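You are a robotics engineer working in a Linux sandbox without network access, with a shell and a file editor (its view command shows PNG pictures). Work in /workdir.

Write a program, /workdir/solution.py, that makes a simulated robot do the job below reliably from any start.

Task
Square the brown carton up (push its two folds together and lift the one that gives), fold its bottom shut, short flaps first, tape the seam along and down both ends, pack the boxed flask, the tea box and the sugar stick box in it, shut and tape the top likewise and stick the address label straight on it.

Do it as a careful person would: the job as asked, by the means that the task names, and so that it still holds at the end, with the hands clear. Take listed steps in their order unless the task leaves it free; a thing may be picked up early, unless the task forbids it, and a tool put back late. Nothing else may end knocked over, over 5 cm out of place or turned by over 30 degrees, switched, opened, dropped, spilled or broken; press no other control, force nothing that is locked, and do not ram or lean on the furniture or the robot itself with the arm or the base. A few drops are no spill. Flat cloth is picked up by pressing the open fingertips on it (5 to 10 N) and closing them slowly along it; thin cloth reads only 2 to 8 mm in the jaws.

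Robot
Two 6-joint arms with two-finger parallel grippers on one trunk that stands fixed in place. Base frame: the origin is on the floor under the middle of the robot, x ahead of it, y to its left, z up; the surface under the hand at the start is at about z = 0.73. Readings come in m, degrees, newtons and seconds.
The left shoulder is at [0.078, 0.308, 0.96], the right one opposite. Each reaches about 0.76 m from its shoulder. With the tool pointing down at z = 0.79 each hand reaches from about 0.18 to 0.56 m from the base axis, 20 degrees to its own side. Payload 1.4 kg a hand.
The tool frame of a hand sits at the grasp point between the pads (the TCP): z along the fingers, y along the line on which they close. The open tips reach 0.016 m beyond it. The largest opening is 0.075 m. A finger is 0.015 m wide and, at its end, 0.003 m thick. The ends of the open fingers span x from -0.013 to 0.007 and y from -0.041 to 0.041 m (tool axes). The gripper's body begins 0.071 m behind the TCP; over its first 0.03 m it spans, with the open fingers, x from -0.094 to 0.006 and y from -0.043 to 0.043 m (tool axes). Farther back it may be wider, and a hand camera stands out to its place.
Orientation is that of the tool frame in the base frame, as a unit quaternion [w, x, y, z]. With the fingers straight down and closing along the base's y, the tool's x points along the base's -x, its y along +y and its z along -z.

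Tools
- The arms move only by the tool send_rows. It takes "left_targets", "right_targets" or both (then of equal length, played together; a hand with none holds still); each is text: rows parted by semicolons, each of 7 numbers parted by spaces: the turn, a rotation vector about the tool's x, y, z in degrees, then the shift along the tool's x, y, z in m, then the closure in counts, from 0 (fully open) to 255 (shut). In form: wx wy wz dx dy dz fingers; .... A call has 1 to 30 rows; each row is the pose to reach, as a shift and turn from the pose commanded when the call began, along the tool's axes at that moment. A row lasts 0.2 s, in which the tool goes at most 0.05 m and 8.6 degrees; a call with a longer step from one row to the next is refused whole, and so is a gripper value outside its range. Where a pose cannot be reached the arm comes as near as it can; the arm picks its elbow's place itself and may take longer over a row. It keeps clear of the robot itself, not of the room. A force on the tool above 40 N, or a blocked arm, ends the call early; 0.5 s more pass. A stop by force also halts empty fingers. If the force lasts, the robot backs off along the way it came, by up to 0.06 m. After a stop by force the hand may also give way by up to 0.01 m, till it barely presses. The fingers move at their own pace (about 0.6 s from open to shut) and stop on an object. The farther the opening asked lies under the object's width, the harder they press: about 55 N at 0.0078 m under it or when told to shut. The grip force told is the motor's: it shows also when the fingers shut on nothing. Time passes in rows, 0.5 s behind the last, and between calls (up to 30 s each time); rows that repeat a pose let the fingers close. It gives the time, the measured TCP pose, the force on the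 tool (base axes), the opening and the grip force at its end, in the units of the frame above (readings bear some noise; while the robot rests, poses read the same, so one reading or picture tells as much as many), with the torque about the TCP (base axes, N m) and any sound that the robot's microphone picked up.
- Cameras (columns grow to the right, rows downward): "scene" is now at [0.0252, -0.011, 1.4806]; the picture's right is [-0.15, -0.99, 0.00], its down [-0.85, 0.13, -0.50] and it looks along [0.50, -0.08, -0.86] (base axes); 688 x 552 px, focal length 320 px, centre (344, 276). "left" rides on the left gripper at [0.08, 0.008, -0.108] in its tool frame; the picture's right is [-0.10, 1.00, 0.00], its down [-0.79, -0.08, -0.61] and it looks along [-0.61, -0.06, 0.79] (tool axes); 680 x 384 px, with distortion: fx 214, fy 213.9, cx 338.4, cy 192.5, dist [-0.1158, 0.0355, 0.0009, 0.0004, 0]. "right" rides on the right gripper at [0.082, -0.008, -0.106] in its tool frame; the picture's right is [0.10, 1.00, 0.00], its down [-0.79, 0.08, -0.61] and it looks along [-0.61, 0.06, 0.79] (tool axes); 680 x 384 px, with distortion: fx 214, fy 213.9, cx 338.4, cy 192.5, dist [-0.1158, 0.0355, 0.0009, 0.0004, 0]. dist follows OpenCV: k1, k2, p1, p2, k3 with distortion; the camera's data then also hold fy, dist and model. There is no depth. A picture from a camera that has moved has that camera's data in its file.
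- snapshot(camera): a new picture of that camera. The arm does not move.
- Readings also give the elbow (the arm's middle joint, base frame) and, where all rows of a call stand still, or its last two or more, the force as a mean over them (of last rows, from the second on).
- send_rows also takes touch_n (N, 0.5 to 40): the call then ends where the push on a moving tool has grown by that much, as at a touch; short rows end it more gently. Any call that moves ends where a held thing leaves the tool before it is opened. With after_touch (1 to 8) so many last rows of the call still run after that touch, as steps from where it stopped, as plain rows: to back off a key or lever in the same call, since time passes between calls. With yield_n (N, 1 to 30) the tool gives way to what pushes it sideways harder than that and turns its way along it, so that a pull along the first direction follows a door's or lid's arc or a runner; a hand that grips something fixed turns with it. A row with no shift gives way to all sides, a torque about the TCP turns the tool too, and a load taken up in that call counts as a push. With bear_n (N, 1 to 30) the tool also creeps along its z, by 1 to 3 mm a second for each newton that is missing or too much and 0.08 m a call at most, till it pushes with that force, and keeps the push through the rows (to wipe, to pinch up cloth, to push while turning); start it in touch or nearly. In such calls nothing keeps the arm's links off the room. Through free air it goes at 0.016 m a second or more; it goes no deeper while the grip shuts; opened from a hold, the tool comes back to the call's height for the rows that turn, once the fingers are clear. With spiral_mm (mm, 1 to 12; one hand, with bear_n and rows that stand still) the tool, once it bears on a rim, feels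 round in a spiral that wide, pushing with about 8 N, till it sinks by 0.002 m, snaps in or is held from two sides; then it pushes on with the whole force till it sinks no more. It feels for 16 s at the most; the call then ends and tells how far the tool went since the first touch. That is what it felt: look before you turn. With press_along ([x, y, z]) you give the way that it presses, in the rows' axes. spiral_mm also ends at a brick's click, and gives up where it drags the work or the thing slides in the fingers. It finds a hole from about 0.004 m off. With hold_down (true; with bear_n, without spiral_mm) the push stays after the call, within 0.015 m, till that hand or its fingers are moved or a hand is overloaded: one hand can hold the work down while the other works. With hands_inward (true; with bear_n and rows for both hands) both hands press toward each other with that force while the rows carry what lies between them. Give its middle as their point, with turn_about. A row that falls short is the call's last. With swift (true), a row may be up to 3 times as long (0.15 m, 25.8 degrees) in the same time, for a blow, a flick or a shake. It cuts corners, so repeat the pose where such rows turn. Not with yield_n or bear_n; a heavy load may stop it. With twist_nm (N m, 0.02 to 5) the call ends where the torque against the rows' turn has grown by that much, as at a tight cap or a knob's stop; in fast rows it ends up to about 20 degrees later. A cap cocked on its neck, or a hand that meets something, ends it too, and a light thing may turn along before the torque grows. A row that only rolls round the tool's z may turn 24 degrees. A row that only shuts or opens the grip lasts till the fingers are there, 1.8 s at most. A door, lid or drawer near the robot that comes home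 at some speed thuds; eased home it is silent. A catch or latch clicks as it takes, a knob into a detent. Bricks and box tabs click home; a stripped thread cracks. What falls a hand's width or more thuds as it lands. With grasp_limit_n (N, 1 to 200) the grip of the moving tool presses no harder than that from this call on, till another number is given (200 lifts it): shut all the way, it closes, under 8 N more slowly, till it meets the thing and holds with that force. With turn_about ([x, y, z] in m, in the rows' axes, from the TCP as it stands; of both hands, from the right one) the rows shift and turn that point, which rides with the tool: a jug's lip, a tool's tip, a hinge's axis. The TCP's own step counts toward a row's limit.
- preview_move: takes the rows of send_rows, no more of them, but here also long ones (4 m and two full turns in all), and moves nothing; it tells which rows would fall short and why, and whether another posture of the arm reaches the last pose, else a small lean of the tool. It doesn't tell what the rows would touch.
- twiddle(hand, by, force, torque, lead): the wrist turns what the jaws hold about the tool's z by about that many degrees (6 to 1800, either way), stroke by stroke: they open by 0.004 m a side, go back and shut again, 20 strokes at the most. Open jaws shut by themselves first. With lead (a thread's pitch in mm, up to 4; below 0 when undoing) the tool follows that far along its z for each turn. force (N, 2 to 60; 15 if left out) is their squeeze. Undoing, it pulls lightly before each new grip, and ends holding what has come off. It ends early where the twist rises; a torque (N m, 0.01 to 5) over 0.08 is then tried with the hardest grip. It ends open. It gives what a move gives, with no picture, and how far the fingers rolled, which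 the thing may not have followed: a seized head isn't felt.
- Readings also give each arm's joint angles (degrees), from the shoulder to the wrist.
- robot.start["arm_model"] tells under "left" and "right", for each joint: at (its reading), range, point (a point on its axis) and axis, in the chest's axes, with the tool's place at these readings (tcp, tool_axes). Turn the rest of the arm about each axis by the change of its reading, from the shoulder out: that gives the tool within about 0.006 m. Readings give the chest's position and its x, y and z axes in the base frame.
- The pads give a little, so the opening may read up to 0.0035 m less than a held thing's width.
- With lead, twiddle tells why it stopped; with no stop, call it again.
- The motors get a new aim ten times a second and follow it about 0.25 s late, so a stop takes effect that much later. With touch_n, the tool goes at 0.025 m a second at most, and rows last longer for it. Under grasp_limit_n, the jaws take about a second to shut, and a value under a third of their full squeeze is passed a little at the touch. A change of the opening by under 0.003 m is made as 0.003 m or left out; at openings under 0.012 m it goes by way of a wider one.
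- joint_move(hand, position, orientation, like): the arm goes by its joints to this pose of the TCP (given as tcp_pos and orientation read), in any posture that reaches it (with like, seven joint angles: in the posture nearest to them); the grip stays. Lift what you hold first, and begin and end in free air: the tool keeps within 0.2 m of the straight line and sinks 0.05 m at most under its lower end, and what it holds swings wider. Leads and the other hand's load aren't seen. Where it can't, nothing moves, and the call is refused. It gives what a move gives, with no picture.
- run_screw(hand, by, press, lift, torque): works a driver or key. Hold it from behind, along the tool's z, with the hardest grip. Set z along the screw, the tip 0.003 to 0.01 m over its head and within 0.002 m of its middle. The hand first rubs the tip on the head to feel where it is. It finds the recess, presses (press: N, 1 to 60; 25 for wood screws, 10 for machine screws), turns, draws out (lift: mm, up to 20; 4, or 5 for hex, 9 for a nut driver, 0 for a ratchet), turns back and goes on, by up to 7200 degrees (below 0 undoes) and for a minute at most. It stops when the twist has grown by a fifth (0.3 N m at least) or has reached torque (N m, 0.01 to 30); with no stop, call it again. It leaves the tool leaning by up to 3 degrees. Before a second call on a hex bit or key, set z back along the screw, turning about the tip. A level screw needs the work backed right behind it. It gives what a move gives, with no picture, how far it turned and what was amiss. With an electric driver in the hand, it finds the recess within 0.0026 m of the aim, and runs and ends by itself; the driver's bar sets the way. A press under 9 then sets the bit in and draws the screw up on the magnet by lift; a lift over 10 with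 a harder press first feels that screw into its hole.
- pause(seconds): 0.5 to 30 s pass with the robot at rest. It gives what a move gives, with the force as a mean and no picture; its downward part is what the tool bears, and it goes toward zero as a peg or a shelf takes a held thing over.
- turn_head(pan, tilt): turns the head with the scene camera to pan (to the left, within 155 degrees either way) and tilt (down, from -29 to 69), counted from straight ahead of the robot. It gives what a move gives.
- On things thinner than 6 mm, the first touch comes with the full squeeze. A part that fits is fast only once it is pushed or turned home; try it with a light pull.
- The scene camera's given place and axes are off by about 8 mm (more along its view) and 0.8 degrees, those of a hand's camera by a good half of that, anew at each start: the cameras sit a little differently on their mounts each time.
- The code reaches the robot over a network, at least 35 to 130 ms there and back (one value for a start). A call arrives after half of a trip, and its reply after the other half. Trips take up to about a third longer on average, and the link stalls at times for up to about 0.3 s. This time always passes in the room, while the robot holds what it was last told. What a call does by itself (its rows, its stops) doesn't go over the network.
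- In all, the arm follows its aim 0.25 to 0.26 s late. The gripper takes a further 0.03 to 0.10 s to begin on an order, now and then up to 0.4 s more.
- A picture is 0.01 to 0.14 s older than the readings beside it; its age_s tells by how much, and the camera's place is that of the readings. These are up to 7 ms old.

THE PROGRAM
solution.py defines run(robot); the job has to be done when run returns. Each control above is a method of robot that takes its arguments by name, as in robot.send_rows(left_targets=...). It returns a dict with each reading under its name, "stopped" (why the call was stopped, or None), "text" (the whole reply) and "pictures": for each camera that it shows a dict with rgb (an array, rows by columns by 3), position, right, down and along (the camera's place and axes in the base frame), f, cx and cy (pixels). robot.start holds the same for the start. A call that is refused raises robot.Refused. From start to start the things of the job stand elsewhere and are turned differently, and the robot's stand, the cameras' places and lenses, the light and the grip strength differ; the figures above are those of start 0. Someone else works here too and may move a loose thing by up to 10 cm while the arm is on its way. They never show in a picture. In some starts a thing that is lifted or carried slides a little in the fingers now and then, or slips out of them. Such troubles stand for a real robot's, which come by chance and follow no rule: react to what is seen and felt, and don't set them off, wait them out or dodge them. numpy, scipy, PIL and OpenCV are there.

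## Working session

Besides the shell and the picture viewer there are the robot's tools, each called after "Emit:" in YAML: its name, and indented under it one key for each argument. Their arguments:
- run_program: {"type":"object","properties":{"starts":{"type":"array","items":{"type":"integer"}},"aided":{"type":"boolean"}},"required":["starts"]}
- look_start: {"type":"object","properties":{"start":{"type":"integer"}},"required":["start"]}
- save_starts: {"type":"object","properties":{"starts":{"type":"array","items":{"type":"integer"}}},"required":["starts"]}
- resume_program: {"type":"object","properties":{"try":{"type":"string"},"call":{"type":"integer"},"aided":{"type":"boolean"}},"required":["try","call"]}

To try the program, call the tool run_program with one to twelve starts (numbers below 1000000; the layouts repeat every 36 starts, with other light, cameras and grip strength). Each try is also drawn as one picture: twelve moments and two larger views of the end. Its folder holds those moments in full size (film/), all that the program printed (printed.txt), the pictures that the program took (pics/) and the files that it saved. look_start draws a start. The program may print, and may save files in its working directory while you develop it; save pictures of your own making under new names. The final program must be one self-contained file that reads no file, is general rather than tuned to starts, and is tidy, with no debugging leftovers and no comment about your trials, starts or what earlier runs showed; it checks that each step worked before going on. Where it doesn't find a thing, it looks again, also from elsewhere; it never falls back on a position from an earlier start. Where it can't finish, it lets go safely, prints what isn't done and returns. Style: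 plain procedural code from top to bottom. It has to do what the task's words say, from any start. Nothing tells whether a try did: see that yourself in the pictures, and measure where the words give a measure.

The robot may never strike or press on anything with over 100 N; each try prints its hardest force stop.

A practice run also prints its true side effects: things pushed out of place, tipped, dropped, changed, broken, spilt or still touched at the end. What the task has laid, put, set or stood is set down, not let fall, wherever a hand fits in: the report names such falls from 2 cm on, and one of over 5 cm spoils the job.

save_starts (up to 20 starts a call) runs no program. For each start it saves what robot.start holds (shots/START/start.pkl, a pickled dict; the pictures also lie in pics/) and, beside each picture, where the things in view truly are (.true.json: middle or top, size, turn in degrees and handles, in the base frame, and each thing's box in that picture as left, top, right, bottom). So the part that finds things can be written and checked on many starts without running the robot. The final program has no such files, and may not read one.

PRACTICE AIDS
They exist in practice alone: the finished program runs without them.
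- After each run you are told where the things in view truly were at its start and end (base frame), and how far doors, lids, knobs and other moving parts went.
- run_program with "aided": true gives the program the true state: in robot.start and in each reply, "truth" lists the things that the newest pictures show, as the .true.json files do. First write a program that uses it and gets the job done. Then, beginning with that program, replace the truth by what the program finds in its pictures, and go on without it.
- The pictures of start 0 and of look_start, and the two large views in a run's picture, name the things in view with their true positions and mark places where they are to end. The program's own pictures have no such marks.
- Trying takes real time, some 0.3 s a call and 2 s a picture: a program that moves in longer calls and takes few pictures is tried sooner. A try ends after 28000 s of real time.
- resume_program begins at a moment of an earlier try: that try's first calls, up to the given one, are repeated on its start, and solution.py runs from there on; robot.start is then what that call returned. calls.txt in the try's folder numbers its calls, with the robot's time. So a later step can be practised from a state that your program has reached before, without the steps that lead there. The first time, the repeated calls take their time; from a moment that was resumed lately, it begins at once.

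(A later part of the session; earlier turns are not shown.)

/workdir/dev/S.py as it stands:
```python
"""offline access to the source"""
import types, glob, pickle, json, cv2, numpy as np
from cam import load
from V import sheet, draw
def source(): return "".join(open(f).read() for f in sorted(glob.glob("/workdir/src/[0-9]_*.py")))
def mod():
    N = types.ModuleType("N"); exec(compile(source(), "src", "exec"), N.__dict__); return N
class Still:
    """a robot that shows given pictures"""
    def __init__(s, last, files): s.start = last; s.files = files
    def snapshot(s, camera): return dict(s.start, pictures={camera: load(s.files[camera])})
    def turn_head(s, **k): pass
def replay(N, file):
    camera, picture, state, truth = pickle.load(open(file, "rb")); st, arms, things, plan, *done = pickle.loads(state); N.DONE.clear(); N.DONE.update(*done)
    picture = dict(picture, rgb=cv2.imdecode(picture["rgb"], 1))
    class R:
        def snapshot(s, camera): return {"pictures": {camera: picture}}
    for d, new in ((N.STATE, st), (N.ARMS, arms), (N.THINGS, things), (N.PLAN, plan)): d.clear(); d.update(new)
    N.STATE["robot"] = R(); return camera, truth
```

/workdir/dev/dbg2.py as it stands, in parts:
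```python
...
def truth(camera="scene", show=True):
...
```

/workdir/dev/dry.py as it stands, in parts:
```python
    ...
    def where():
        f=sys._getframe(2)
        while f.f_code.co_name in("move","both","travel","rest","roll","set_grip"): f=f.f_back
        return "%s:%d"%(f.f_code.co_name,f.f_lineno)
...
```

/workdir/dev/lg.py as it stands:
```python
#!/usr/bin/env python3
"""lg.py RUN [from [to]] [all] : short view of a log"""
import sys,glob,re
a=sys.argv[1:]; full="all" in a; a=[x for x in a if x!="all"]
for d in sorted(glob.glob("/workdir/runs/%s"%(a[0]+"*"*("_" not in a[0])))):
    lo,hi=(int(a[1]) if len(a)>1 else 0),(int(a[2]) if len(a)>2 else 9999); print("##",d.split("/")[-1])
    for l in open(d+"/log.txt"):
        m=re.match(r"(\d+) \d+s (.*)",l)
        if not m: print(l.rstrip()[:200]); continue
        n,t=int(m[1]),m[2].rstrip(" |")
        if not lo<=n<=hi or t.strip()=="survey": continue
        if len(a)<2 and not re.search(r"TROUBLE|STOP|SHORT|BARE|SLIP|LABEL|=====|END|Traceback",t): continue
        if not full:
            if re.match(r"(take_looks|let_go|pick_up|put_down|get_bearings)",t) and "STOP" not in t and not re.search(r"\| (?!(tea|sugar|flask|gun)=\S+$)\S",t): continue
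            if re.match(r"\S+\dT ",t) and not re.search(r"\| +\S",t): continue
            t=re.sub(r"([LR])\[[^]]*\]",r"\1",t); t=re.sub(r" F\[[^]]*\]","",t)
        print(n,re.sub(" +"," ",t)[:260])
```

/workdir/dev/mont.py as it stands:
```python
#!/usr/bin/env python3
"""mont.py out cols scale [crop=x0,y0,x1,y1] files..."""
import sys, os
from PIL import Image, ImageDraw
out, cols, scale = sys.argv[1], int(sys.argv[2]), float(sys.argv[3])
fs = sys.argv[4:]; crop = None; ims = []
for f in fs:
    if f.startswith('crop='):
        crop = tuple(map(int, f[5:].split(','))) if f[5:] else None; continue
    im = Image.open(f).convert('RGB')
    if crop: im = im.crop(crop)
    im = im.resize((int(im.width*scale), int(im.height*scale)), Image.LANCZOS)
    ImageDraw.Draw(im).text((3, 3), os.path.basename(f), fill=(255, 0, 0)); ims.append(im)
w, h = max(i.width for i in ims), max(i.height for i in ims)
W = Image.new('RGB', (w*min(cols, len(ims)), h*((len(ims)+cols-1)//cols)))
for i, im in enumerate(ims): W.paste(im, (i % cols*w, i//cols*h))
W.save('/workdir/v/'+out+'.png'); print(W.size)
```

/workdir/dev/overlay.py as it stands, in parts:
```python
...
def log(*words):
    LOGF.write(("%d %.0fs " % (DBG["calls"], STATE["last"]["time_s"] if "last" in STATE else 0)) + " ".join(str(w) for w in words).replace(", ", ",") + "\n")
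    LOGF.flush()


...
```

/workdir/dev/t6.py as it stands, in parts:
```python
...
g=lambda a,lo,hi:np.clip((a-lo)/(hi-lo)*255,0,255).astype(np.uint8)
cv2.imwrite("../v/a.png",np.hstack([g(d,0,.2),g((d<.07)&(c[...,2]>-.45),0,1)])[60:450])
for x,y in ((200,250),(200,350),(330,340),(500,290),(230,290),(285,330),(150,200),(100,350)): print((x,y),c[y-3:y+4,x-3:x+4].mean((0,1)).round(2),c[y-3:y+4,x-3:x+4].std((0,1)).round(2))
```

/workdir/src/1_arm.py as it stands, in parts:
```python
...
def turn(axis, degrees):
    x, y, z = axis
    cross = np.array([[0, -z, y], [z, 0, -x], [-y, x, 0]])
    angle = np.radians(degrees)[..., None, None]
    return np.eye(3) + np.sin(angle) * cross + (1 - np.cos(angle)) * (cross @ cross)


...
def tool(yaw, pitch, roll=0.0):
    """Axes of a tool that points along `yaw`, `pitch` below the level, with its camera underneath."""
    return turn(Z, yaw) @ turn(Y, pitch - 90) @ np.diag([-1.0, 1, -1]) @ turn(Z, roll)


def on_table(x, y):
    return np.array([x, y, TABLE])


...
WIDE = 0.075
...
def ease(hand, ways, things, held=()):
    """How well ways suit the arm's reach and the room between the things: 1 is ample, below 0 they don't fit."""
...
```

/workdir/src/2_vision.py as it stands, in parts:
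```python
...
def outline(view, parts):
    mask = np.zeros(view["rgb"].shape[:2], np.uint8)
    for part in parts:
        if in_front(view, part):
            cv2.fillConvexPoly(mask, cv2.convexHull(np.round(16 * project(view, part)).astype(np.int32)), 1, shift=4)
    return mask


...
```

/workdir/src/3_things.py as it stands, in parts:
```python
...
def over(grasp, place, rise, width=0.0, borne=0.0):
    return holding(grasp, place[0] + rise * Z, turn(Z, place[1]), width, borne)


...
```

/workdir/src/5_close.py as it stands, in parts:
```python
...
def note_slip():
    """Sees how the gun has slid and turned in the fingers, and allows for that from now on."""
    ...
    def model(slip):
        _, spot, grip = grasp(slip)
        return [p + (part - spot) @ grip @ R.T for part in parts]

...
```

View /workdir/v/a.png

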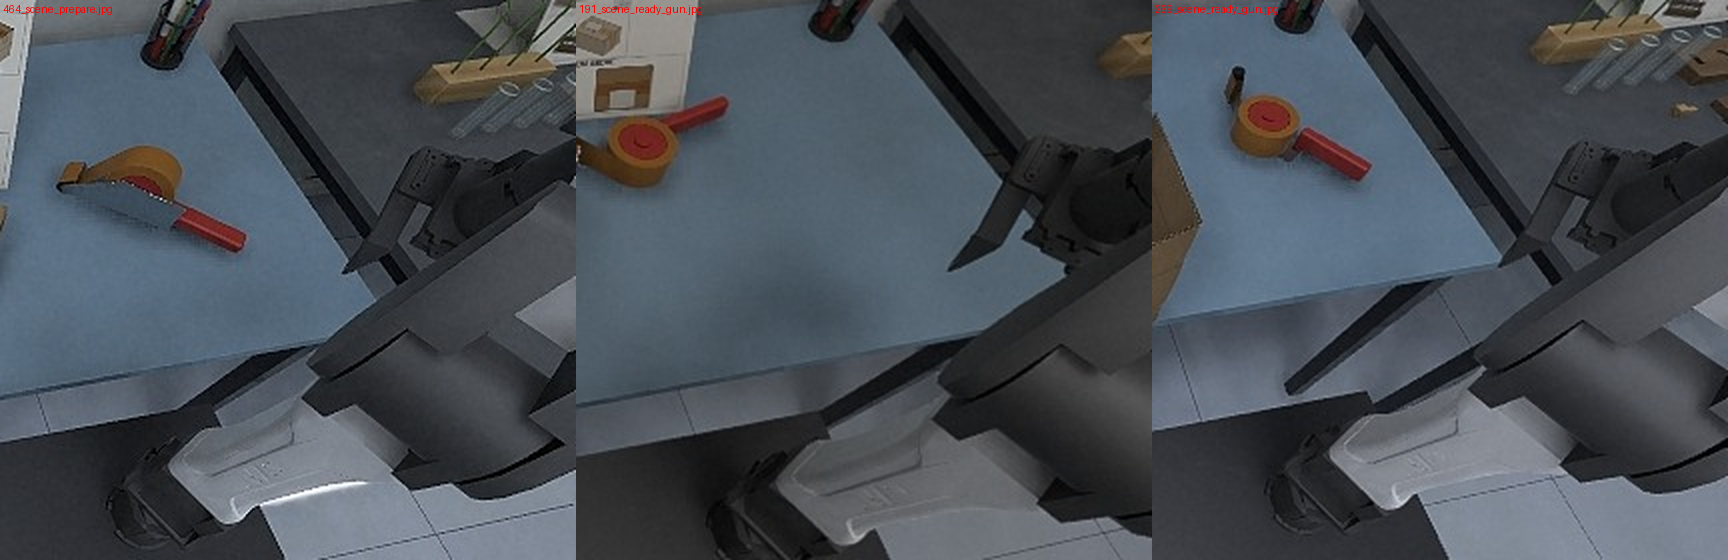

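```bash
cd /workdir; ls runs/102_start8 runs/102_start8/film; head -8 runs/102_start8/calls.txt | cut -c1-200; head -8 runs/102_start8/log.txt | cut -c1-250; grep -H "survey" runs/10[12]*/log.txt | grep "\[gun" | awk -F: '!s[$1]++' | grep -o "start[0-9]*\|\[gun[^]]*\][^]]*\]" | paste - - 
```

```text
runs/102_start8:
calls.txt
dbg
film
film.png
log.txt
pics
printed.txt
solution.py

runs/102_start8/film:
00_0s.png
01_107s.png
02_245s.png
03_317s.png
04_428s.png
05_466s.png
06_479s.png
07_486s.png
08_487s.png
09_493s.png
10_500s.png
11_500s.png
1 2.0 s send_rows
2 5.2 s send_rows
3 6.6 s turn_head
4 6.8 s snapshot
5 7.0 s snapshot
6 7.8 s snapshot
7 11.6 s send_rows
8 11.7 s snapshot
0 0s ===== 0 find the things real 0s
1 2s get_bearings:896T |L[200,561,1019] e[0,1,-1] r1 F[1,0,2] o75.0 |  
2 5s get_bearings:896T |R[200,-560,1019] e[0,0,-1] r0 F[0,1,-2] o75.0 |  
5 5s   survey  [flask 0.79 [421,149] 88 err [-1,1] 0] [tea 0.74 [525,307] 107 err [0,2] -1] [sugar 0.74 [532,120] -13 err [4,1] -0] [flat 0.89 [499,-191] 10] [gun 0.79 [663,-575] 36] [feeder 0.71 [676,207] 7] [leaflet 0.84 [930,-141] -8] 
7 12s take_looks:858T |L[300,119,900] e[0,-1,0] r0 F[3,-2,0] o75.0 |  
9 13s take_looks:858T |L[419,100,882] e[-1,0,2] r0 F[2,-1,1] o75.0 |  
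11 16s take_looks:858T |L[400,200,898] e[0,0,-2] r1 F[-2,-1,-1] o75.0 |  
13 21s take_looks:858T |L[421,52,897] e[1,2,-3] r1 F[2,-1,2] o75.0 |  
start10	[gun 0.81 [506,-679] -6 err [6,0]
start19	[gun 0.80 [527,-674] 1 err [3,1]
start22	[gun 0.81 [529,-543] 14 err [-2,6]
start4	[gun 0.81 [564,-662] -7]
start5	[gun 0.81 [572,-628] -4]
start7	[gun 0.80 [643,-564] 20]
start0	[gun 0.83 [496,-653] 10 err [4,-2]
start10	[gun 0.81 [506,-679] -6 err [6,0]
start11	[gun 0.79 [524,-562] 11 err [0,5]
start13	[gun 0.81 [442,-650] 10 err [0,1]
start19	[gun 0.80 [527,-674] 1 err [3,1]
start25	[gun 0.80 [401,-473] 10 err [0,3]
start30	[gun 0.82 [541,-695] 12]
start34	[gun 0.81 [581,-569] 32]
start8	[gun 0.79 [663,-575] 36]
start9	[gun 0.80 [548,-503] 10 err [6,-2]
```

View /workdir/runs/102_start8/film.png

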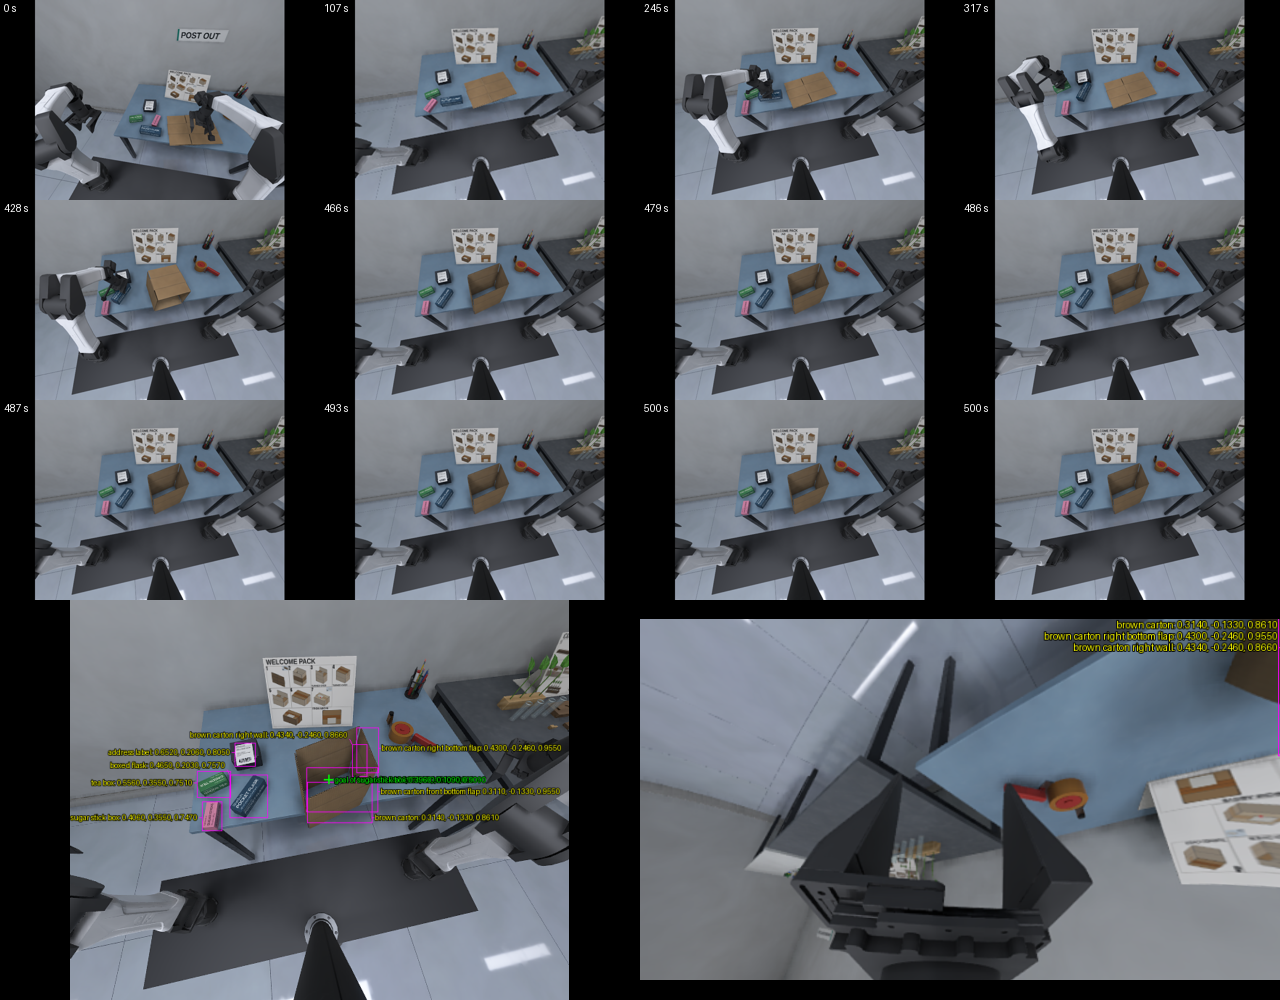

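```bash
cd /workdir/dev; export OMP_NUM_THREADS=1 OPENBLAS_NUM_THREADS=1; cat > g1.py <<'E'
from S import *
N=mod(); replay(N,"../runs/102_start8/dbg/look_269.pkl"); globals().update({k:v for k,v in N.__dict__.items() if k[0]!="_"})
def best(place,swings=(0,),leans=(0,)):
    out=[]
    for u in (-0.052,-0.09,-0.13):
        b=(-99,)
        for d,pitches in ((0,(30,38,45,55,65,75,85)),(180,(55,65,75,90,105))):
            for pitch in pitches:
                for sw in swings:
                  for le in leans:
                    g=("gun",np.array([u,-0.018,0.026]),turn(X,le)@tool(d+sw,pitch))
                    e=ease("right",[over(g,place,r,WIDE) for r in (0,0.05)],[])
                    b=max(b,(round(e,1),-abs(sw)-abs(le),d,pitch,sw,le))
        out.append("u%d: %.1f d%d p%d s%d l%d"%(u*1000,b[0],*b[2:]))
    return " | ".join(out)
for x,y,yaw in ((663,-575,36),(643,-564,20),(655,-631,-17),(610,-663,-7),(622,-603,19),(595,-652,11),(541,-695,12),(561,-635,26),(600,-680,36),(660,-640,36),(657,-451,105),(600,-500,150),(600,-600,-90),(600,-600,80)):
    p=(on_table(x/1000,y/1000),yaw); print(x,y,yaw,"\n  ",best(p),"\n  ",best(p,(0,-20,20,-35,35)),"\n  ",best(p,(0,),(0,-15,15,-30,30)))
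E
python3 g1.py
```

```text
663 -575 36 
   u-52: -5.6 d0 p30 s0 l0 | u-90: -5.4 d0 p30 s0 l0 | u-130: -5.4 d0 p30 s0 l0 
   u-52: 0.4 d0 p38 s-35 l0 | u-90: 0.4 d0 p38 s-35 l0 | u-130: 1.0 d0 p45 s-35 l0 
   u-52: 1.0 d0 p55 s0 l-30 | u-90: 1.0 d180 p105 s0 l-30 | u-130: 1.0 d180 p105 s0 l-30
643 -564 20 
   u-52: 0.4 d0 p38 s0 l0 | u-90: 1.0 d0 p45 s0 l0 | u-130: 1.0 d0 p55 s0 l0 
   u-52: 1.0 d0 p45 s-20 l0 | u-90: 1.0 d0 p45 s0 l0 | u-130: 1.0 d0 p55 s0 l0 
   u-52: 1.0 d0 p55 s0 l-15 | u-90: 1.0 d0 p45 s0 l0 | u-130: 1.0 d0 p55 s0 l0
655 -631 -17 
   u-52: 1.0 d0 p45 s0 l0 | u-90: 1.0 d0 p55 s0 l0 | u-130: 1.0 d0 p65 s0 l0 
   u-52: 1.0 d0 p45 s0 l0 | u-90: 1.0 d0 p55 s0 l0 | u-130: 1.0 d0 p65 s0 l0 
   u-52: 1.0 d0 p45 s0 l0 | u-90: 1.0 d0 p55 s0 l0 | u-130: 1.0 d0 p65 s0 l0
610 -663 -7 
   u-52: 1.0 d0 p45 s0 l0 | u-90: 1.0 d0 p55 s0 l0 | u-130: 1.0 d0 p65 s0 l0 
   u-52: 1.0 d0 p45 s0 l0 | u-90: 1.0 d0 p55 s0 l0 | u-130: 1.0 d0 p65 s0 l0 
   u-52: 1.0 d0 p45 s0 l0 | u-90: 1.0 d0 p55 s0 l0 | u-130: 1.0 d0 p65 s0 l0
622 -603 19 
   u-52: 0.4 d0 p38 s0 l0 | u-90: 0.7 d0 p45 s0 l0 | u-130: 1.0 d0 p45 s0 l0 
   u-52: 1.0 d0 p45 s-20 l0 | u-90: 1.0 d0 p55 s-20 l0 | u-130: 1.0 d0 p45 s0 l0 
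   u-52: 1.0 d0 p55 s0 l-15 | u-90: 1.0 d0 p65 s0 l-15 | u-130: 1.0 d0 p45 s0 l0
595 -652 11 
   u-52: 0.4 d0 p38 s0 l0 | u-90: 1.0 d0 p45 s0 l0 | u-130: 1.0 d0 p55 s0 l0 
   u-52: 1.0 d0 p45 s-20 l0 | u-90: 1.0 d0 p45 s0 l0 | u-130: 1.0 d0 p55 s0 l0 
   u-52: 1.0 d0 p55 s0 l-15 | u-90: 1.0 d0 p45 s0 l0 | u-130: 1.0 d0 p55 s0 l0
541 -695 12 
   u-52: 0.4 d0 p38 s0 l0 | u-90: 0.7 d0 p45 s0 l0 | u-130: 1.0 d0 p45 s0 l0 
   u-52: 1.0 d0 p45 s-20 l0 | u-90: 1.0 d0 p55 s-20 l0 | u-130: 1.0 d0 p45 s0 l0 
   u-52: 1.0 d0 p55 s0 l-15 | u-90: 1.0 d0 p65 s0 l-15 | u-130: 1.0 d0 p45 s0 l0
561 -635 26 
   u-52: -0.6 d0 p30 s0 l0 | u-90: -0.3 d0 p38 s0 l0 | u-130: -0.2 d0 p38 s0 l0 
   u-52: 1.0 d0 p45 s-20 l0 | u-90: 1.0 d0 p55 s-20 l0 | u-130: 1.0 d0 p55 s-20 l0 
   u-52: 1.0 d0 p65 s0 l-15 | u-90: 1.0 d180 p105 s0 l-15 | u-130: 1.0 d180 p105 s0 l-15
600 -680 36 
   u-52: -10.6 d0 p30 s0 l0 | u-90: -10.9 d0 p45 s0 l0 | u-130: -11.2 d0 p55 s0 l0 
   u-52: -0.6 d0 p30 s-35 l0 | u-90: -0.6 d0 p30 s-35 l0 | u-130: -0.6 d0 p30 s-35 l0 
   u-52: -0.1 d0 p55 s0 l-30 | u-90: 0.3 d0 p55 s0 l-30 | u-130: 0.6 d0 p65 s0 l-30
660 -640 36 
   u-52: -10.5 d0 p30 s0 l0 | u-90: -10.6 d0 p30 s0 l0 | u-130: -10.9 d0 p30 s0 l0 
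   u-52: -0.6 d0 p30 s-35 l0 | u-90: -0.6 d0 p30 s-35 l0 | u-130: -0.6 d0 p30 s-35 l0 
   u-52: -1.5 d0 p45 s0 l-30 | u-90: -0.8 d0 p45 s0 l-30 | u-130: -0.3 d0 p55 s0 l-30
657 -451 105 
   u-52: -8.0 d180 p55 s0 l0 | u-90: -9.7 d180 p55 s0 l0 | u-130: -11.6 d180 p55 s0 l0 
   u-52: -3.8 d180 p55 s35 l0 | u-90: -5.8 d180 p55 s35 l0 | u-130: -8.0 d180 p55 s35 l0 
   u-52: 1.0 d180 p55 s0 l-30 | u-90: -0.3 d180 p55 s0 l-30 | u-130: -2.6 d180 p55 s0 l-30
600 -500 150 
   u-52: -0.8 d180 p55 s0 l0 | u-90: -4.2 d180 p55 s0 l0 | u-130: -8.1 d180 p55 s0 l0 
   u-52: -0.7 d180 p55 s20 l0 | u-90: -4.1 d180 p55 s20 l0 | u-130: -8.1 d180 p55 s0 l0 
   u-52: 1.0 d180 p55 s0 l-30 | u-90: -2.5 d180 p55 s0 l-30 | u-130: -6.5 d180 p55 s0 l-30
600 -600 -90 
   u-52: 0.4 d0 p38 s0 l0 | u-90: 0.4 d0 p38 s0 l0 | u-130: 0.5 d0 p45 s0 l0 
   u-52: 1.0 d0 p55 s20 l0 | u-90: 1.0 d0 p55 s20 l0 | u-130: 1.0 d0 p55 s20 l0 
   u-52: 1.0 d180 p105 s0 l15 | u-90: 1.0 d180 p105 s0 l15 | u-130: 1.0 d180 p105 s0 l15
600 -600 80 
   u-52: -9.1 d180 p55 s0 l0 | u-90: -10.1 d180 p55 s0 l0 | u-130: -11.4 d180 p55 s0 l0 
   u-52: -4.1 d180 p55 s35 l0 | u-90: -5.3 d180 p55 s35 l0 | u-130: -6.9 d180 p55 s35 l0 
   u-52: 1.0 d180 p55 s0 l-30 | u-90: 0.3 d180 p55 s0 l-30 | u-130: -1.2 d180 p55 s0 l-30
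```

```bash
cd /workdir; python3 dev/lg.py 102_start9 741 760 all | cut -c1-200; python3 dev/lg.py 102_start10 573 596 all | cut -c1-180; ls runs/102_start9/dbg | grep jpg | sed -n '/^7[45]/p' | tr '\n' ' '; cd dev; python3 mont.py a 2 2.5 crop=0,150,340,420 ../runs/102_start9/dbg/751_scene*.jpg ../runs/102_start9/dbg/759_scene*.jpg
```

```text
## 102_start9
741  survey [gun 0.80 [554,-503] 10]
741 ===== 11 stick the label on real 1705s
742  carton prepare:1986 upright 0.85 [479,-150] 56 sh-1
743  plan label=[479,-150]56(0.8) 1.2s
744  carton slide_to:1059 upright 0.85 [479,-150] 57 sh-0
745  LABEL 0.92 [617,213] -0 true [613,210,805] -90
746 take_label:1826T |L[504,217,813] e[-2,0,1] r1 F[0,1,0] o39.7
747 take_label:1827 |L[525,218,814] e[-1,1,3] r0 F[-2,1,1] o39.7
748 take_label:1829 |L[561,215,812] e[1,-1,0] r0 F[-3,0,3] o39.7
749 take_label:1830 |L[563,216,815] e[3,-1,3] r1 F[-1,-1,2] o5.5
750 take_label:1831 |L[456,218,872] e[0,0,0] r0 F[0,0,1] o0.3 | label=[512,214,835,-91,34] feeder=[528,211,767,-91,0] STOP stopped in row 16 (left hand): the held thing left the tool; the commanded po
752 let_go:1017 |L[404,218,917] e[2,1,0] r0 F[2,-1,-1] o15.1 | label=[406,211,856,-91,106]
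754 stand_back:2036T |L[201,562,1017] e[1,2,-3] r0 F[0,-1,-2] o74.8 | label=[239,544,957,44,90]
755  carton recognise_carton:831 upright 0.85 [479,-150] 57 sh-1 upright:0.85
755 ===== 11 stick the label on real 1729s
756  carton prepare:1986 upright 0.85 [479,-150] 56 sh-0
757  survey [feeder 0.69 [539,212] 1]
757  plan 1.8s
758  carton slide_to:1059 upright 0.85 [479,-150] 56 sh-0
759  LABEL 0.02 [526,212] 1 true [237,542,957] 44
759 TROUBLE take_label:1824 the label isn't seen on the feeder
## 102_start10
573  LABEL 0.93 [538,61] 4 true [539,59,805] -86
575 take_label:1826T |L[425,53,814] e[-1,-3,3] r1 F[1,0,1] o40.0
576 take_label:1827 |L[444,58,811] e[-3,1,0] r0 F[-2,1,0] o40.0
577 take_label:1829 |L[482,60,813] e[1,0,2] r0 F[-2,3,1] o40.0
578 take_label:1830 |L[483,61,815] e[2,1,4] r1 F[-1,1,1] o0.4 | label=[540,59,813,-86,0]
579 take_label:1831 |L[375,50,890] e[3,-2,-1] r0 F[1,-2,-1] o0.4 | label=[423,50,861,-86,37]
580 stick_label:1839T |L[453,-158,943] e[-1,2,1] r1 F[-2,4,0] o0.4 | label=[494,-183,921,-121,27]
581 stick_label:1840T |R[593,-263,915] e[-1,4,9] r1 F[-5,0,-1] o0.0
582 stick_label:1841 |L[453,-160,908] e[0,0,0] r0 F[0,1,1] o0.4 | label=[494,-185,884,-121,30]
583 stick_label:1843 |L[444,-154,850] e[-1,1,-3] r1 F[-2,1,0] o0.4 | label=[490,-181,844,-121,2]
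584 stick_label:1844 |R[508,-215,864] e[1,2,8] r1 F[0,-1,0] o0.0
585 stick_label:1845 |R[502,-218,851] e[-5,-1,5] r1 F[-2,0,9] o0.0
586 stick_label:1847 |L[411,-135,855] e[-1,0,-6] r1 F[2,-4,-3] o14.4 |R e[-5,0,5] r1 F[-2,0,8] o0.0 | label=[488,-180,835,-121,0]
587 stick_label:1848 |L[345,-94,903] e[2,1,-3] r0 F[1,-1,-2] o14.4 |R e[-5,0,5] r1 F[0,-1,9] o0.0
588 stick_label:1849 |R[505,-217,857] e[-2,0,-4] r1 F[-1,0,-1] o0.0
589 stick_label:1851 |R[479,-200,856] e[-2,2,-4] r0 F[0,0,0] o49.6
590 stick_label:1851 |R[453,-186,856] e[-2,1,-4] r1 F[-2,0,0] o49.6
591 stick_label:1851 |R[502,-214,858] e[-1,1,-3] r0 F[4,0,0] o49.6
592 stick_label:1852 |R[501,-213,912] e[-1,1,-4] r1 F[-3,0,-1] o49.6
593 stick_label:1853T |L[200,558,1017] e[0,-2,-3] r0 F[0,-3,-3] o74.4
594 stick_label:1853T |R[201,-558,1019] e[1,2,-1] r1 F[1,0,1] o74.8
595  carton stick_label:1854 upright 0.73 [470,-222] 60 sh-0 err [1,2] 1
596  LABEL 0.75 [485,-178] -31 true [488,-180,835] -121
596 END real 1459s
741_scene_return_gun.jpg 742_scene_prepare.jpg 743_scene_prepare.jpg 744_scene_slide_to.jpg 745_scene_take_label.jpg 751_scene_take_label_1831.jpg 755_scene_recognise_carton.jpg 756_scene_prepare.jpg 757_scene_prepare.jpg 758_scene_slide_to.jpg 759_scene_take_label.jpg (1700, 675)
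```

View /workdir/v/a.png

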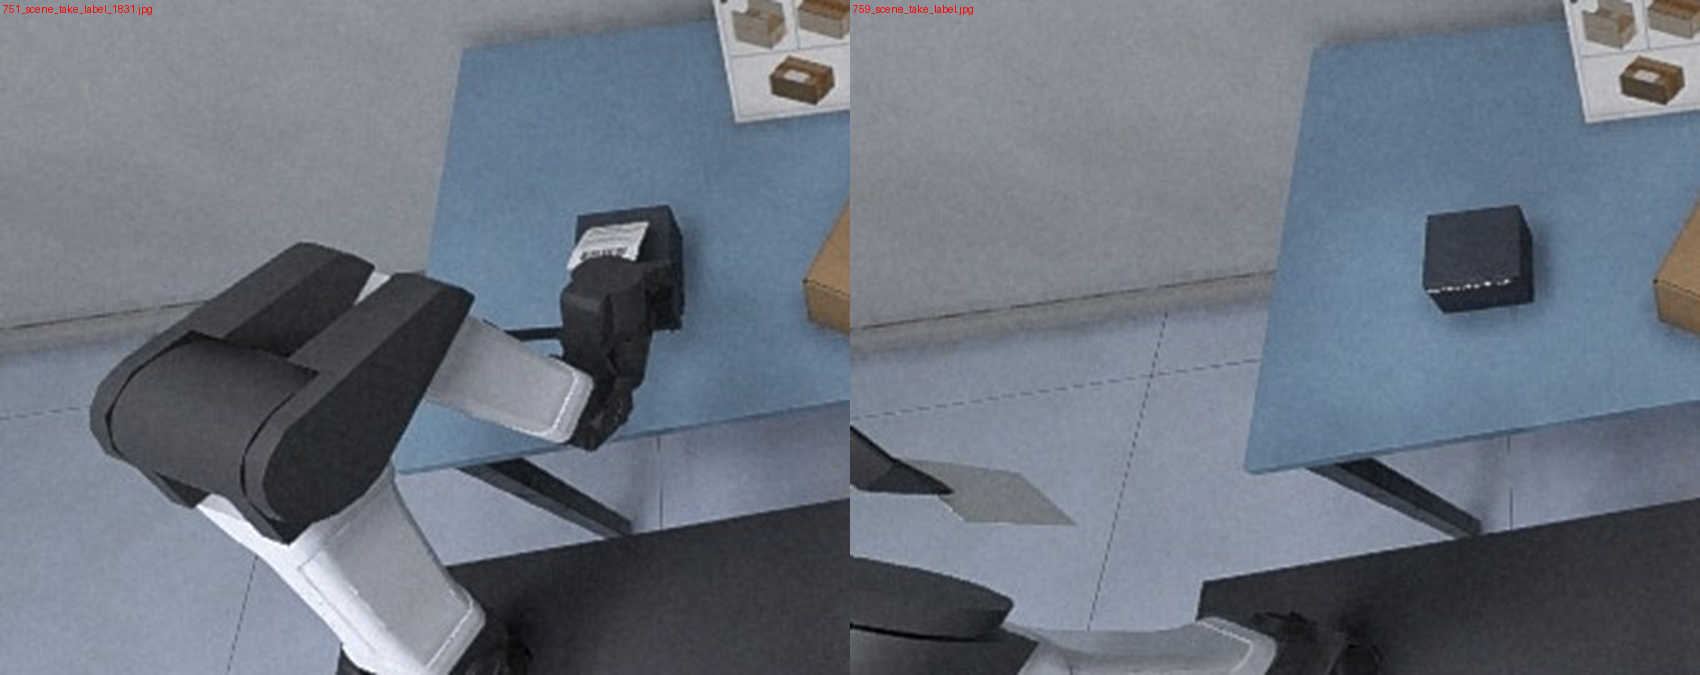

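```bash
cd /workdir; grep -h "take_label:1830\|take_label:18[0-9][0-9] .*o[0-5]\.[0-9] " runs/09[89]*/log.txt runs/10[012]*/log.txt | grep -o "o[0-9.]* " | tr -d '\n'; echo; python3 dev/lg.py 102_start0 398 461 | cut -c1-175; cd dev; python3 mont.py a 2 2.5 crop=230,150,570,420 ../runs/102_start0/dbg/410_scene*.jpg ../runs/102_start0/dbg/458_scene*.jpg
```

```text
o0.3 o0.3 o0.7 o0.5 o0.4 o0.4 o0.6 o0.6 o0.8 o0.4 o5.5 o0.3 
## 102_start0
398 hold_shut:1479 |L e[2,4,-5] r0 o44.5 |R e[-2,1,10] r1 o0.0 | ft=90
399 hold_shut:1482 |L e[2,4,-5] r0 o44.5 |R e[1,0,-4] r0 o0.0
401  carton hold_shut:1485 upright 0.84 [489,-98] 63 sh0 err [-1,3] -1
403  find [gun 0.81 [422,-507] 64 err [-2,-4] -1]
409 start_strip:1561T |L e[2,4,-5] r0 o44.5 |R e[-1,0,-2] r1 o21.8 | gun=[680,-193,942,79,95]
410  SLIP [0,0,0] 0.0 err[4,-4,-3] tilt 89.9 err[4,-4,-3] tilt 89.9 true 95
411 start_strip:1563 |L e[2,4,-5] r0 o44.5 |R e[0,-2,-6] r1 o21.8 | gun=[668,-190,916,82,94]
412 start_strip:1566 |L e[2,4,-5] r0 o44.5 |R e[-1,-1,2] r0 o21.8 ro[-136,-1,-58] | gun=[655,-182,927,53,95] rip
413 start_strip:1568 |L e[2,4,-5] r0 o44.5 |R e[-1,2,7] r1 o21.8 ro[-137,5,-18] | gun=[651,-177,968,35,96] rip
414 mount_edge:1585 |L e[2,4,-5] r0 o44.5 |R e[-32,25,2] r12 o21.8 ro[-58,4,4] | gun=[600,-143,982,118,96]
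415 mount_edge:1590 |L e[2,4,-5] r0 o44.5 |R e[-6,3,-9] r3 o21.8 ro[-46,-6,4] | gun=[557,-136,993,15,95] snap,rip
416 run_strip:1599 |L e[2,4,-5] r0 o44.5 |R e[-9,2,-9] r3 o21.8 ro[-50,-7,4] | gun=[560,-138,992,11,94] rip
417 run_strip:1599 |L e[2,4,-5] r0 o44.5 |R e[-9,0,-9] r4 o21.8 ro[-55,-5,4] | gun=[566,-137,992,11,94]
418 run_strip:1599 |L e[2,4,-5] r0 o44.5 |R e[-9,2,-9] r3 o21.8 ro[-61,0,4] | gun=[574,-136,992,11,94]
419 run_strip:1599 |L e[2,4,-5] r0 o44.5 |R e[-9,3,-9] r4 o21.8 ro[-64,0,4] | gun=[578,-136,992,11,93]
420 run_strip:1599 |L e[2,4,-5] r0 o44.5 |R e[-10,3,-9] r4 o21.8 ro[-69,0,4] | gun=[583,-139,992,14,94]
421 run_strip:1599 |L e[3,4,-5] r0 o44.5 |R e[-10,3,-9] r4 o21.8 ro[-75,0,4] | gun=[588,-141,992,14,94]
422 run_strip:1599 |L e[3,4,-5] r0 o44.5 |R e[-10,3,-9] r4 o21.8 ro[-81,0,3] | gun=[593,-144,992,15,94]
423 run_strip:1599 |L e[3,4,-5] r0 o44.5 |R e[-10,4,-10] r4 o21.8 ro[-87,0,3] | gun=[598,-146,992,15,94]
424 run_strip:1599 |L e[3,4,-5] r0 o44.5 |R e[-11,4,-10] r4 o21.8 ro[-92,0,3] | gun=[603,-149,992,15,94]
425 run_strip:1599 |L e[3,4,-5] r0 o44.5 |R e[-10,4,-10] r4 o21.8 ro[-98,0,3] | gun=[609,-151,992,15,94]
426 run_strip:1599 |L e[3,4,-5] r0 o44.5 |R e[-10,4,-10] r4 o21.8 ro[-104,0,3] | gun=[614,-154,992,15,94]
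427 run_strip:1599 |L e[3,4,-5] r0 o44.5 |R e[-10,4,-10] r4 o21.8 ro[-109,0,3] | gun=[619,-156,992,15,93]
428 run_strip:1599 |L e[3,4,-5] r0 o44.5 |R e[-10,5,-10] r4 o21.8 ro[-115,0,3] | gun=[625,-159,991,15,93]
429 run_strip:1599 |L e[3,4,-5] r0 o44.5 |R e[-10,4,-10] r4 o21.8 ro[-122,0,3] | gun=[631,-162,992,14,93]
430 run_strip:1603 |L e[3,4,-5] r0 o44.5 |R e[-7,1,-8] r3 o21.8 ro[-45,0,4] | gun=[559,-130,993,7,94] snap,rip,rip
431 run_strip:1604 |L e[3,4,-5] r0 o44.5 |R e[-5,2,-8] r3 o21.8 ro[-6,1,4] | gun=[521,-109,994,0,94] rip
432 run_strip:1606 |L e[-3,-1,-7] r1 o0.0 |R e[-5,2,-8] r3 o21.8
433 run_strip:1609 |R e[-7,2,-5] r3 o21.8 ro[36,1,6] | gun=[459,-79,997,-13,94]
434 run_strip:1609 |R e[-4,0,-4] r2 o21.8 ro[53,2,6] | gun=[413,-57,994,-18,94]
435 run_strip:1609 |R e[-5,0,-2] r1 o21.8 ro[100,3,8] | gun=[348,-25,986,-19,94] snap
436 run_strip:1611 |L e[0,0,4] r1 o0.0 |R e[-6,1,-2] r1 o21.8
437 run_strip:1612 |L e[-1,6,7] r1 o0.0 |R e[-6,1,-2] r1 o21.8
438 end_strip:1623 |L e[-1,6,7] r1 o0.0 |R e[-6,1,1] r2 o21.8 ro[112,2,8] | gun=[330,-18,983,-19,94]
439 end_strip:1623 |L e[-1,6,7] r1 o0.0 |R e[-16,-5,-30] r7 o21.8 ro[139,-22,-29] | gun=[307,-20,949,-23,88] rip
440 end_strip:1624 |L e[-1,6,7] r1 o0.0 |R e[3,-6,5] r3 o21.8 ro[125,7,-31] | gun=[311,2,938,-21,93]
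441 end_strip:1628 |L e[-1,6,7] r1 o0.0 |R e[4,-5,4] r2 o21.8 ro[125,5,-26] | gun=[310,0,943,-21,93]
442 end_strip:1628 |L e[-1,6,7] r1 o0.0 |R e[4,-5,4] r2 o21.8 ro[125,2,-20] | gun=[309,-4,949,-20,93]
443 end_strip:1628 |L e[-1,6,7] r1 o0.0 |R e[3,-7,2] r2 o21.8 ro[125,-1,-16] | gun=[308,-6,953,-21,93]
444 end_strip:1632 |L e[-1,6,7] r1 o0.0 |R e[4,-5,2] r2 o21.8 ro[126,-1,-64] | gun=[309,-4,906,-21,92]
445 end_strip:1633 |L e[-1,6,7] r1 o0.0 |R e[2,4,16] r4 o21.8 ro[128,21,-50] | gun=[353,-16,935,-14,96] snap
446 end_strip:1634 |L e[-1,6,7] r1 o0.0 |R e[0,-1,2] r0 o21.8 ro[159,-5,-28] | gun=[324,-25,958,-19,93]
447 end_strip:1635 |L e[-1,6,7] r1 o0.0 |R e[-4,0,1] r1 o21.8 ro[162,-2,41] | gun=[344,-33,1029,-14,93]
448 run_strip:1615 |L e[0,-1,-2] r1 o0.0 |R e[-3,0,1] r1 o21.8
457  carton missing_tape:1655 upright 0.84 [493,-101] 64 sh0 err [3,0] 0
458  BARE 132
460  BARE 0
461 TROUBLE shut_and_tape:1695 the tape has a gap
(1700, 675)
```

View /workdir/v/a.png

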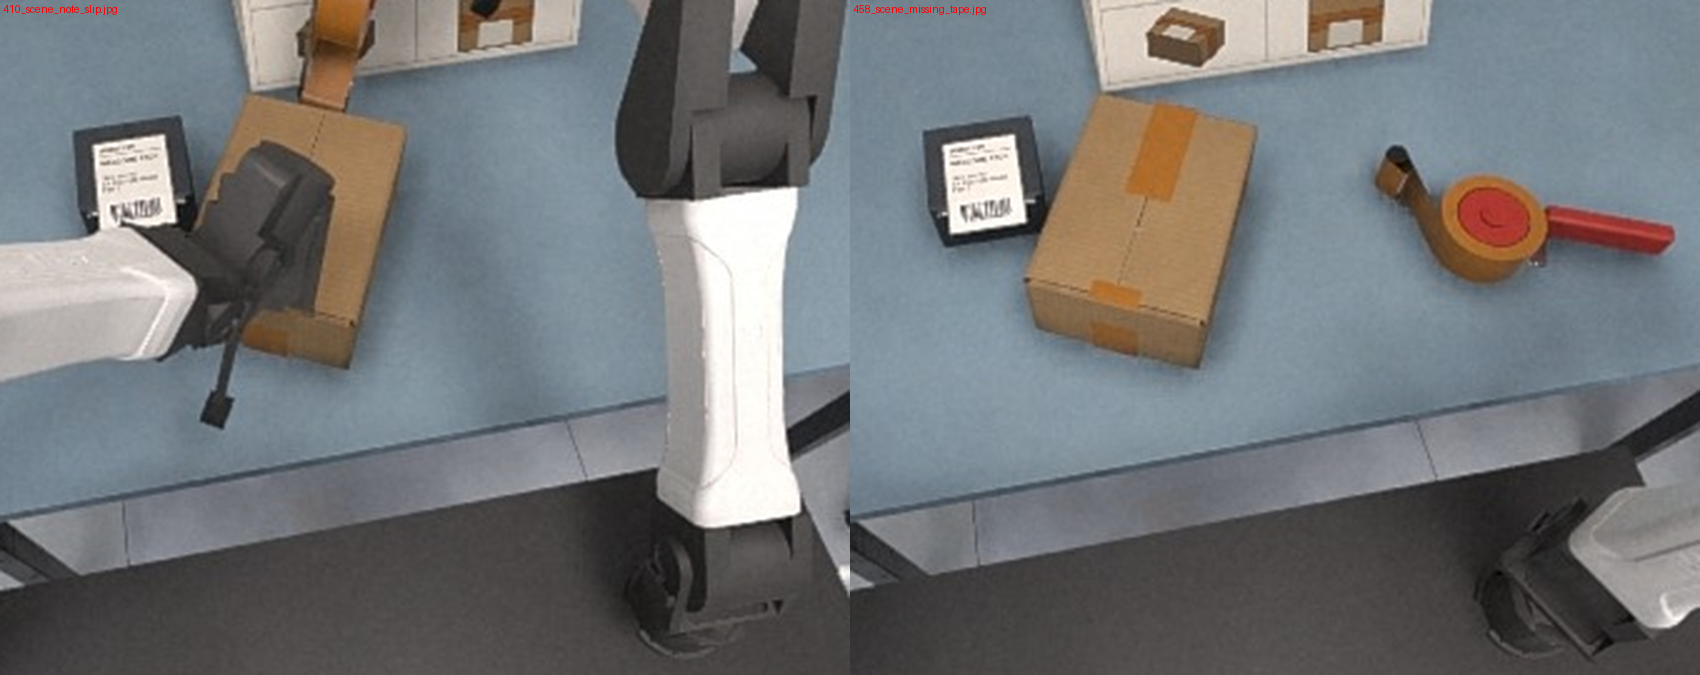

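```bash
cd /workdir; python3 - <<'E'
import glob,re
for d in sorted(glob.glob("runs/10[12]_*")):
    out=[];cur=""
    for l in open(d+"/log.txt"):
        m=re.search(r"(start_strip|mount_edge|run_strip|end_strip):(\d+) .* ro\[(-?\d+),(-?\d+),(-?\d+)\]",l)
        if "SLIP" in l: cur="tilt"+l.split()[-1]+" sl"+l.split()[4]+" "
        if m:
            t="R" if "rip" in l.split("|")[-1] else "-"
            if "snap" in l: t+="s"
            cur+=(" %s"%m[3] if m[1] in("mount_edge",) or (m[1]=="run_strip" and int(m[3])>-60 and prev!=m[2] ) else "")+t; prev=m[2]
        if "BARE" in l and cur: out.append(cur+" BARE"+l.split()[-1]); cur=""
    for o in out: print(d[5:],o)
E
cd dev; export OMP_NUM_THREADS=1 OPENBLAS_NUM_THREADS=1; cat > ns.py <<'E'
from S import *
import sys
ims=[]
for a in sys.argv[1:]:
    run,call=a.split(":"); N=mod(); cam,truth=replay(N,f"../runs/{run}/dbg/look_{int(call):03d}.pkl"); lo=N.locate
    def locate(view,model,ev,*r):
        x,m=lo(view,model,ev,*r); print(a,np.round(x*[1000,1000,1][:len(x)],1),round(m,2),truth.get("gun",{}).get("tilt"))
        im=view["rgb"].copy(); e=np.dstack([np.where(np.isnan(ev),128,(ev>0)*255),np.where(np.isnan(ev),0,(ev+1)*127),np.where(np.isnan(ev),128,0)]).astype(np.uint8)
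        mask=N.outline(view,model(x)); l,t,w,h=cv2.boundingRect(mask); cx,cy=l+w//2,t+h//2
        for i in (im,e):
            i=cv2.resize(np.ascontiguousarray(i[max(cy-80,0):max(cy-80,0)+160,cx-60:cx+60]),None,fx=3,fy=3); mk=cv2.resize(mask[max(cy-80,0):max(cy-80,0)+160,cx-60:cx+60],None,fx=3,fy=3,interpolation=0)
            cv2.drawContours(i,cv2.findContours(mk,cv2.RETR_LIST,1)[0],-1,(0,255,255),1); ims.append(i)
        return x,m
    N.locate=locate
    try: N.note_slip()
    except N.Trouble as e: print(e)
cv2.imwrite("../v/a.png",np.hstack(ims)[:,:,::-1])
E
python3 ns.py 102_start0:410 102_start9:673
```

```text
101_start22 tilt91 sl-2.0 -R -123R -49- -35Rs -44-R---R--R---R- -45R -7R 35RRR--R-R-R-s-- BARE0
101_start22 tilt91 sl-1.4 RR -63R -49Rs -53-R---R--R---R -42R -3R 38RRR--R--R-Rs-s-- BARE0
101_start4 tilt91 sl-2.2 RR -61R -48Rs -57---R---R--R- -50R -10R 31RRR---R--RR-s-- BARE0
101_start4 tilt91 sl-1.8 RR -71R -56-R-R---R--R- -44R -5R 32RRR--R--RRs-s-- BARE0
101_start4 tilt91 sl-2.0 RR -71R -57R--R---R--R- -46R -7R 32RRR--R--RRs-s-- BARE0
101_start4 tilt89 sl0.5 RR -69R -55R--R--R---R- -47R -9R 34RRR--R--RRs-s-- BARE0
101_start5 tilt90 sl-0.7 RR -67R -51R -56--R---R--R-- -45R -6R 36RRR--R--RR-s-- BARE0
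101_start5 tilt90 sl0.0 RR -65R -50R -58R----R-R--R- -41R -2R 40RRR--R-Rs-s-- BARE0
101_start7 tilt91 sl-1.1 -R -130R -129- -123R -63- -47Rs -53---R---R--R- -48R -8R 30RRR--R----R-s-- BARE0
101_start7 tilt90 sl-2.0 RR -102R -83R-R---Rs -104R -86- -49R -6R 35RRR-R--R---R-Rs-s-- BARE0
101_start7 tilt91 sl-1.3 RR -65R -51- -56-R--R---R--R- -47R -7R 33RRR--R--R-Rs-s-- BARE0
101_start7 tilt96 sl-6.5 RR -74R -59R--R---R--R- -46R -4R 37RRR--R---RRsRs-- BARE0
102_start0 tilt91 sl-1.6 -R -129R -67R -51Rs -59-R---R---R- -49R -11R 33RRRR--R---RR-s-- BARE0
102_start0 tilt95 sl0.0 RR -58- -46Rs -50R------------- -45Rs -6R 36---s-R------s-- BARE132
102_start10 tilt89 sl0.2 -R -77R -57RR---R--R-- -39R 1R 40RRRR--R-R-R-s-- BARE0
102_start10 tilt90 sl0.3 RR -63R -47R -53R---R---R--R- -42R 1R 40RRR--RR-Rs-s-- BARE0
102_start25 tilt91 sl-1.0 -R -84R -67R--R---R- -49R -9R 33RRRR--R----R-s-- BARE0
102_start25 tilt91 sl-2.2 RR -68R -52- -59-R----R--R- -46R -6R 35RRR---R--RRs-s-- BARE0
102_start30 tilt89 sl-0.9 RR -71R -59Rs--R--R---R- -46R -7R 33RRR--R--RR-s-- BARE0
102_start30 tilt90 sl0.6 RR -62R -48R -52--R--R----R-R -35R 3R 40RRR--RR--Rs-s-- BARE0
102_start34 tilt91 sl-1.0 -R -53R -38R -45R---R---R--R- -45R -4R 37R-R--R---RR-s-- BARE0
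102_start9 tilt91 sl-1.9 -R -116R -88---R- -52R -11R 32RRRR----------s---------- BARE24
102_start9 tilt91 sl-2.2 -R -67R -54RR---R---R- -50R -10R 32RRR-R-------R---s---------- BARE22
102_start9 tilt91 sl-2.3 -R -127R -70R -57RR--R---R-- -54R -14R 30RRR-----------s----------- BARE20
102_start9 tilt91 sl-2.3 -R -79R -64R--R--R-- -53R -14R 28RRR------------s--------- BARE24
102_start9 tilt91 sl-2.9 RR -69R -56R--R---R--R- -50R -10R 32RRR---R---R-Rs-s-- BARE0
102_start0:410 [ 1.9 -0.7 -4.5] 0.0 95
102_start9:673 [ 1.1 -2.3 -2.9] 0.74 91
```

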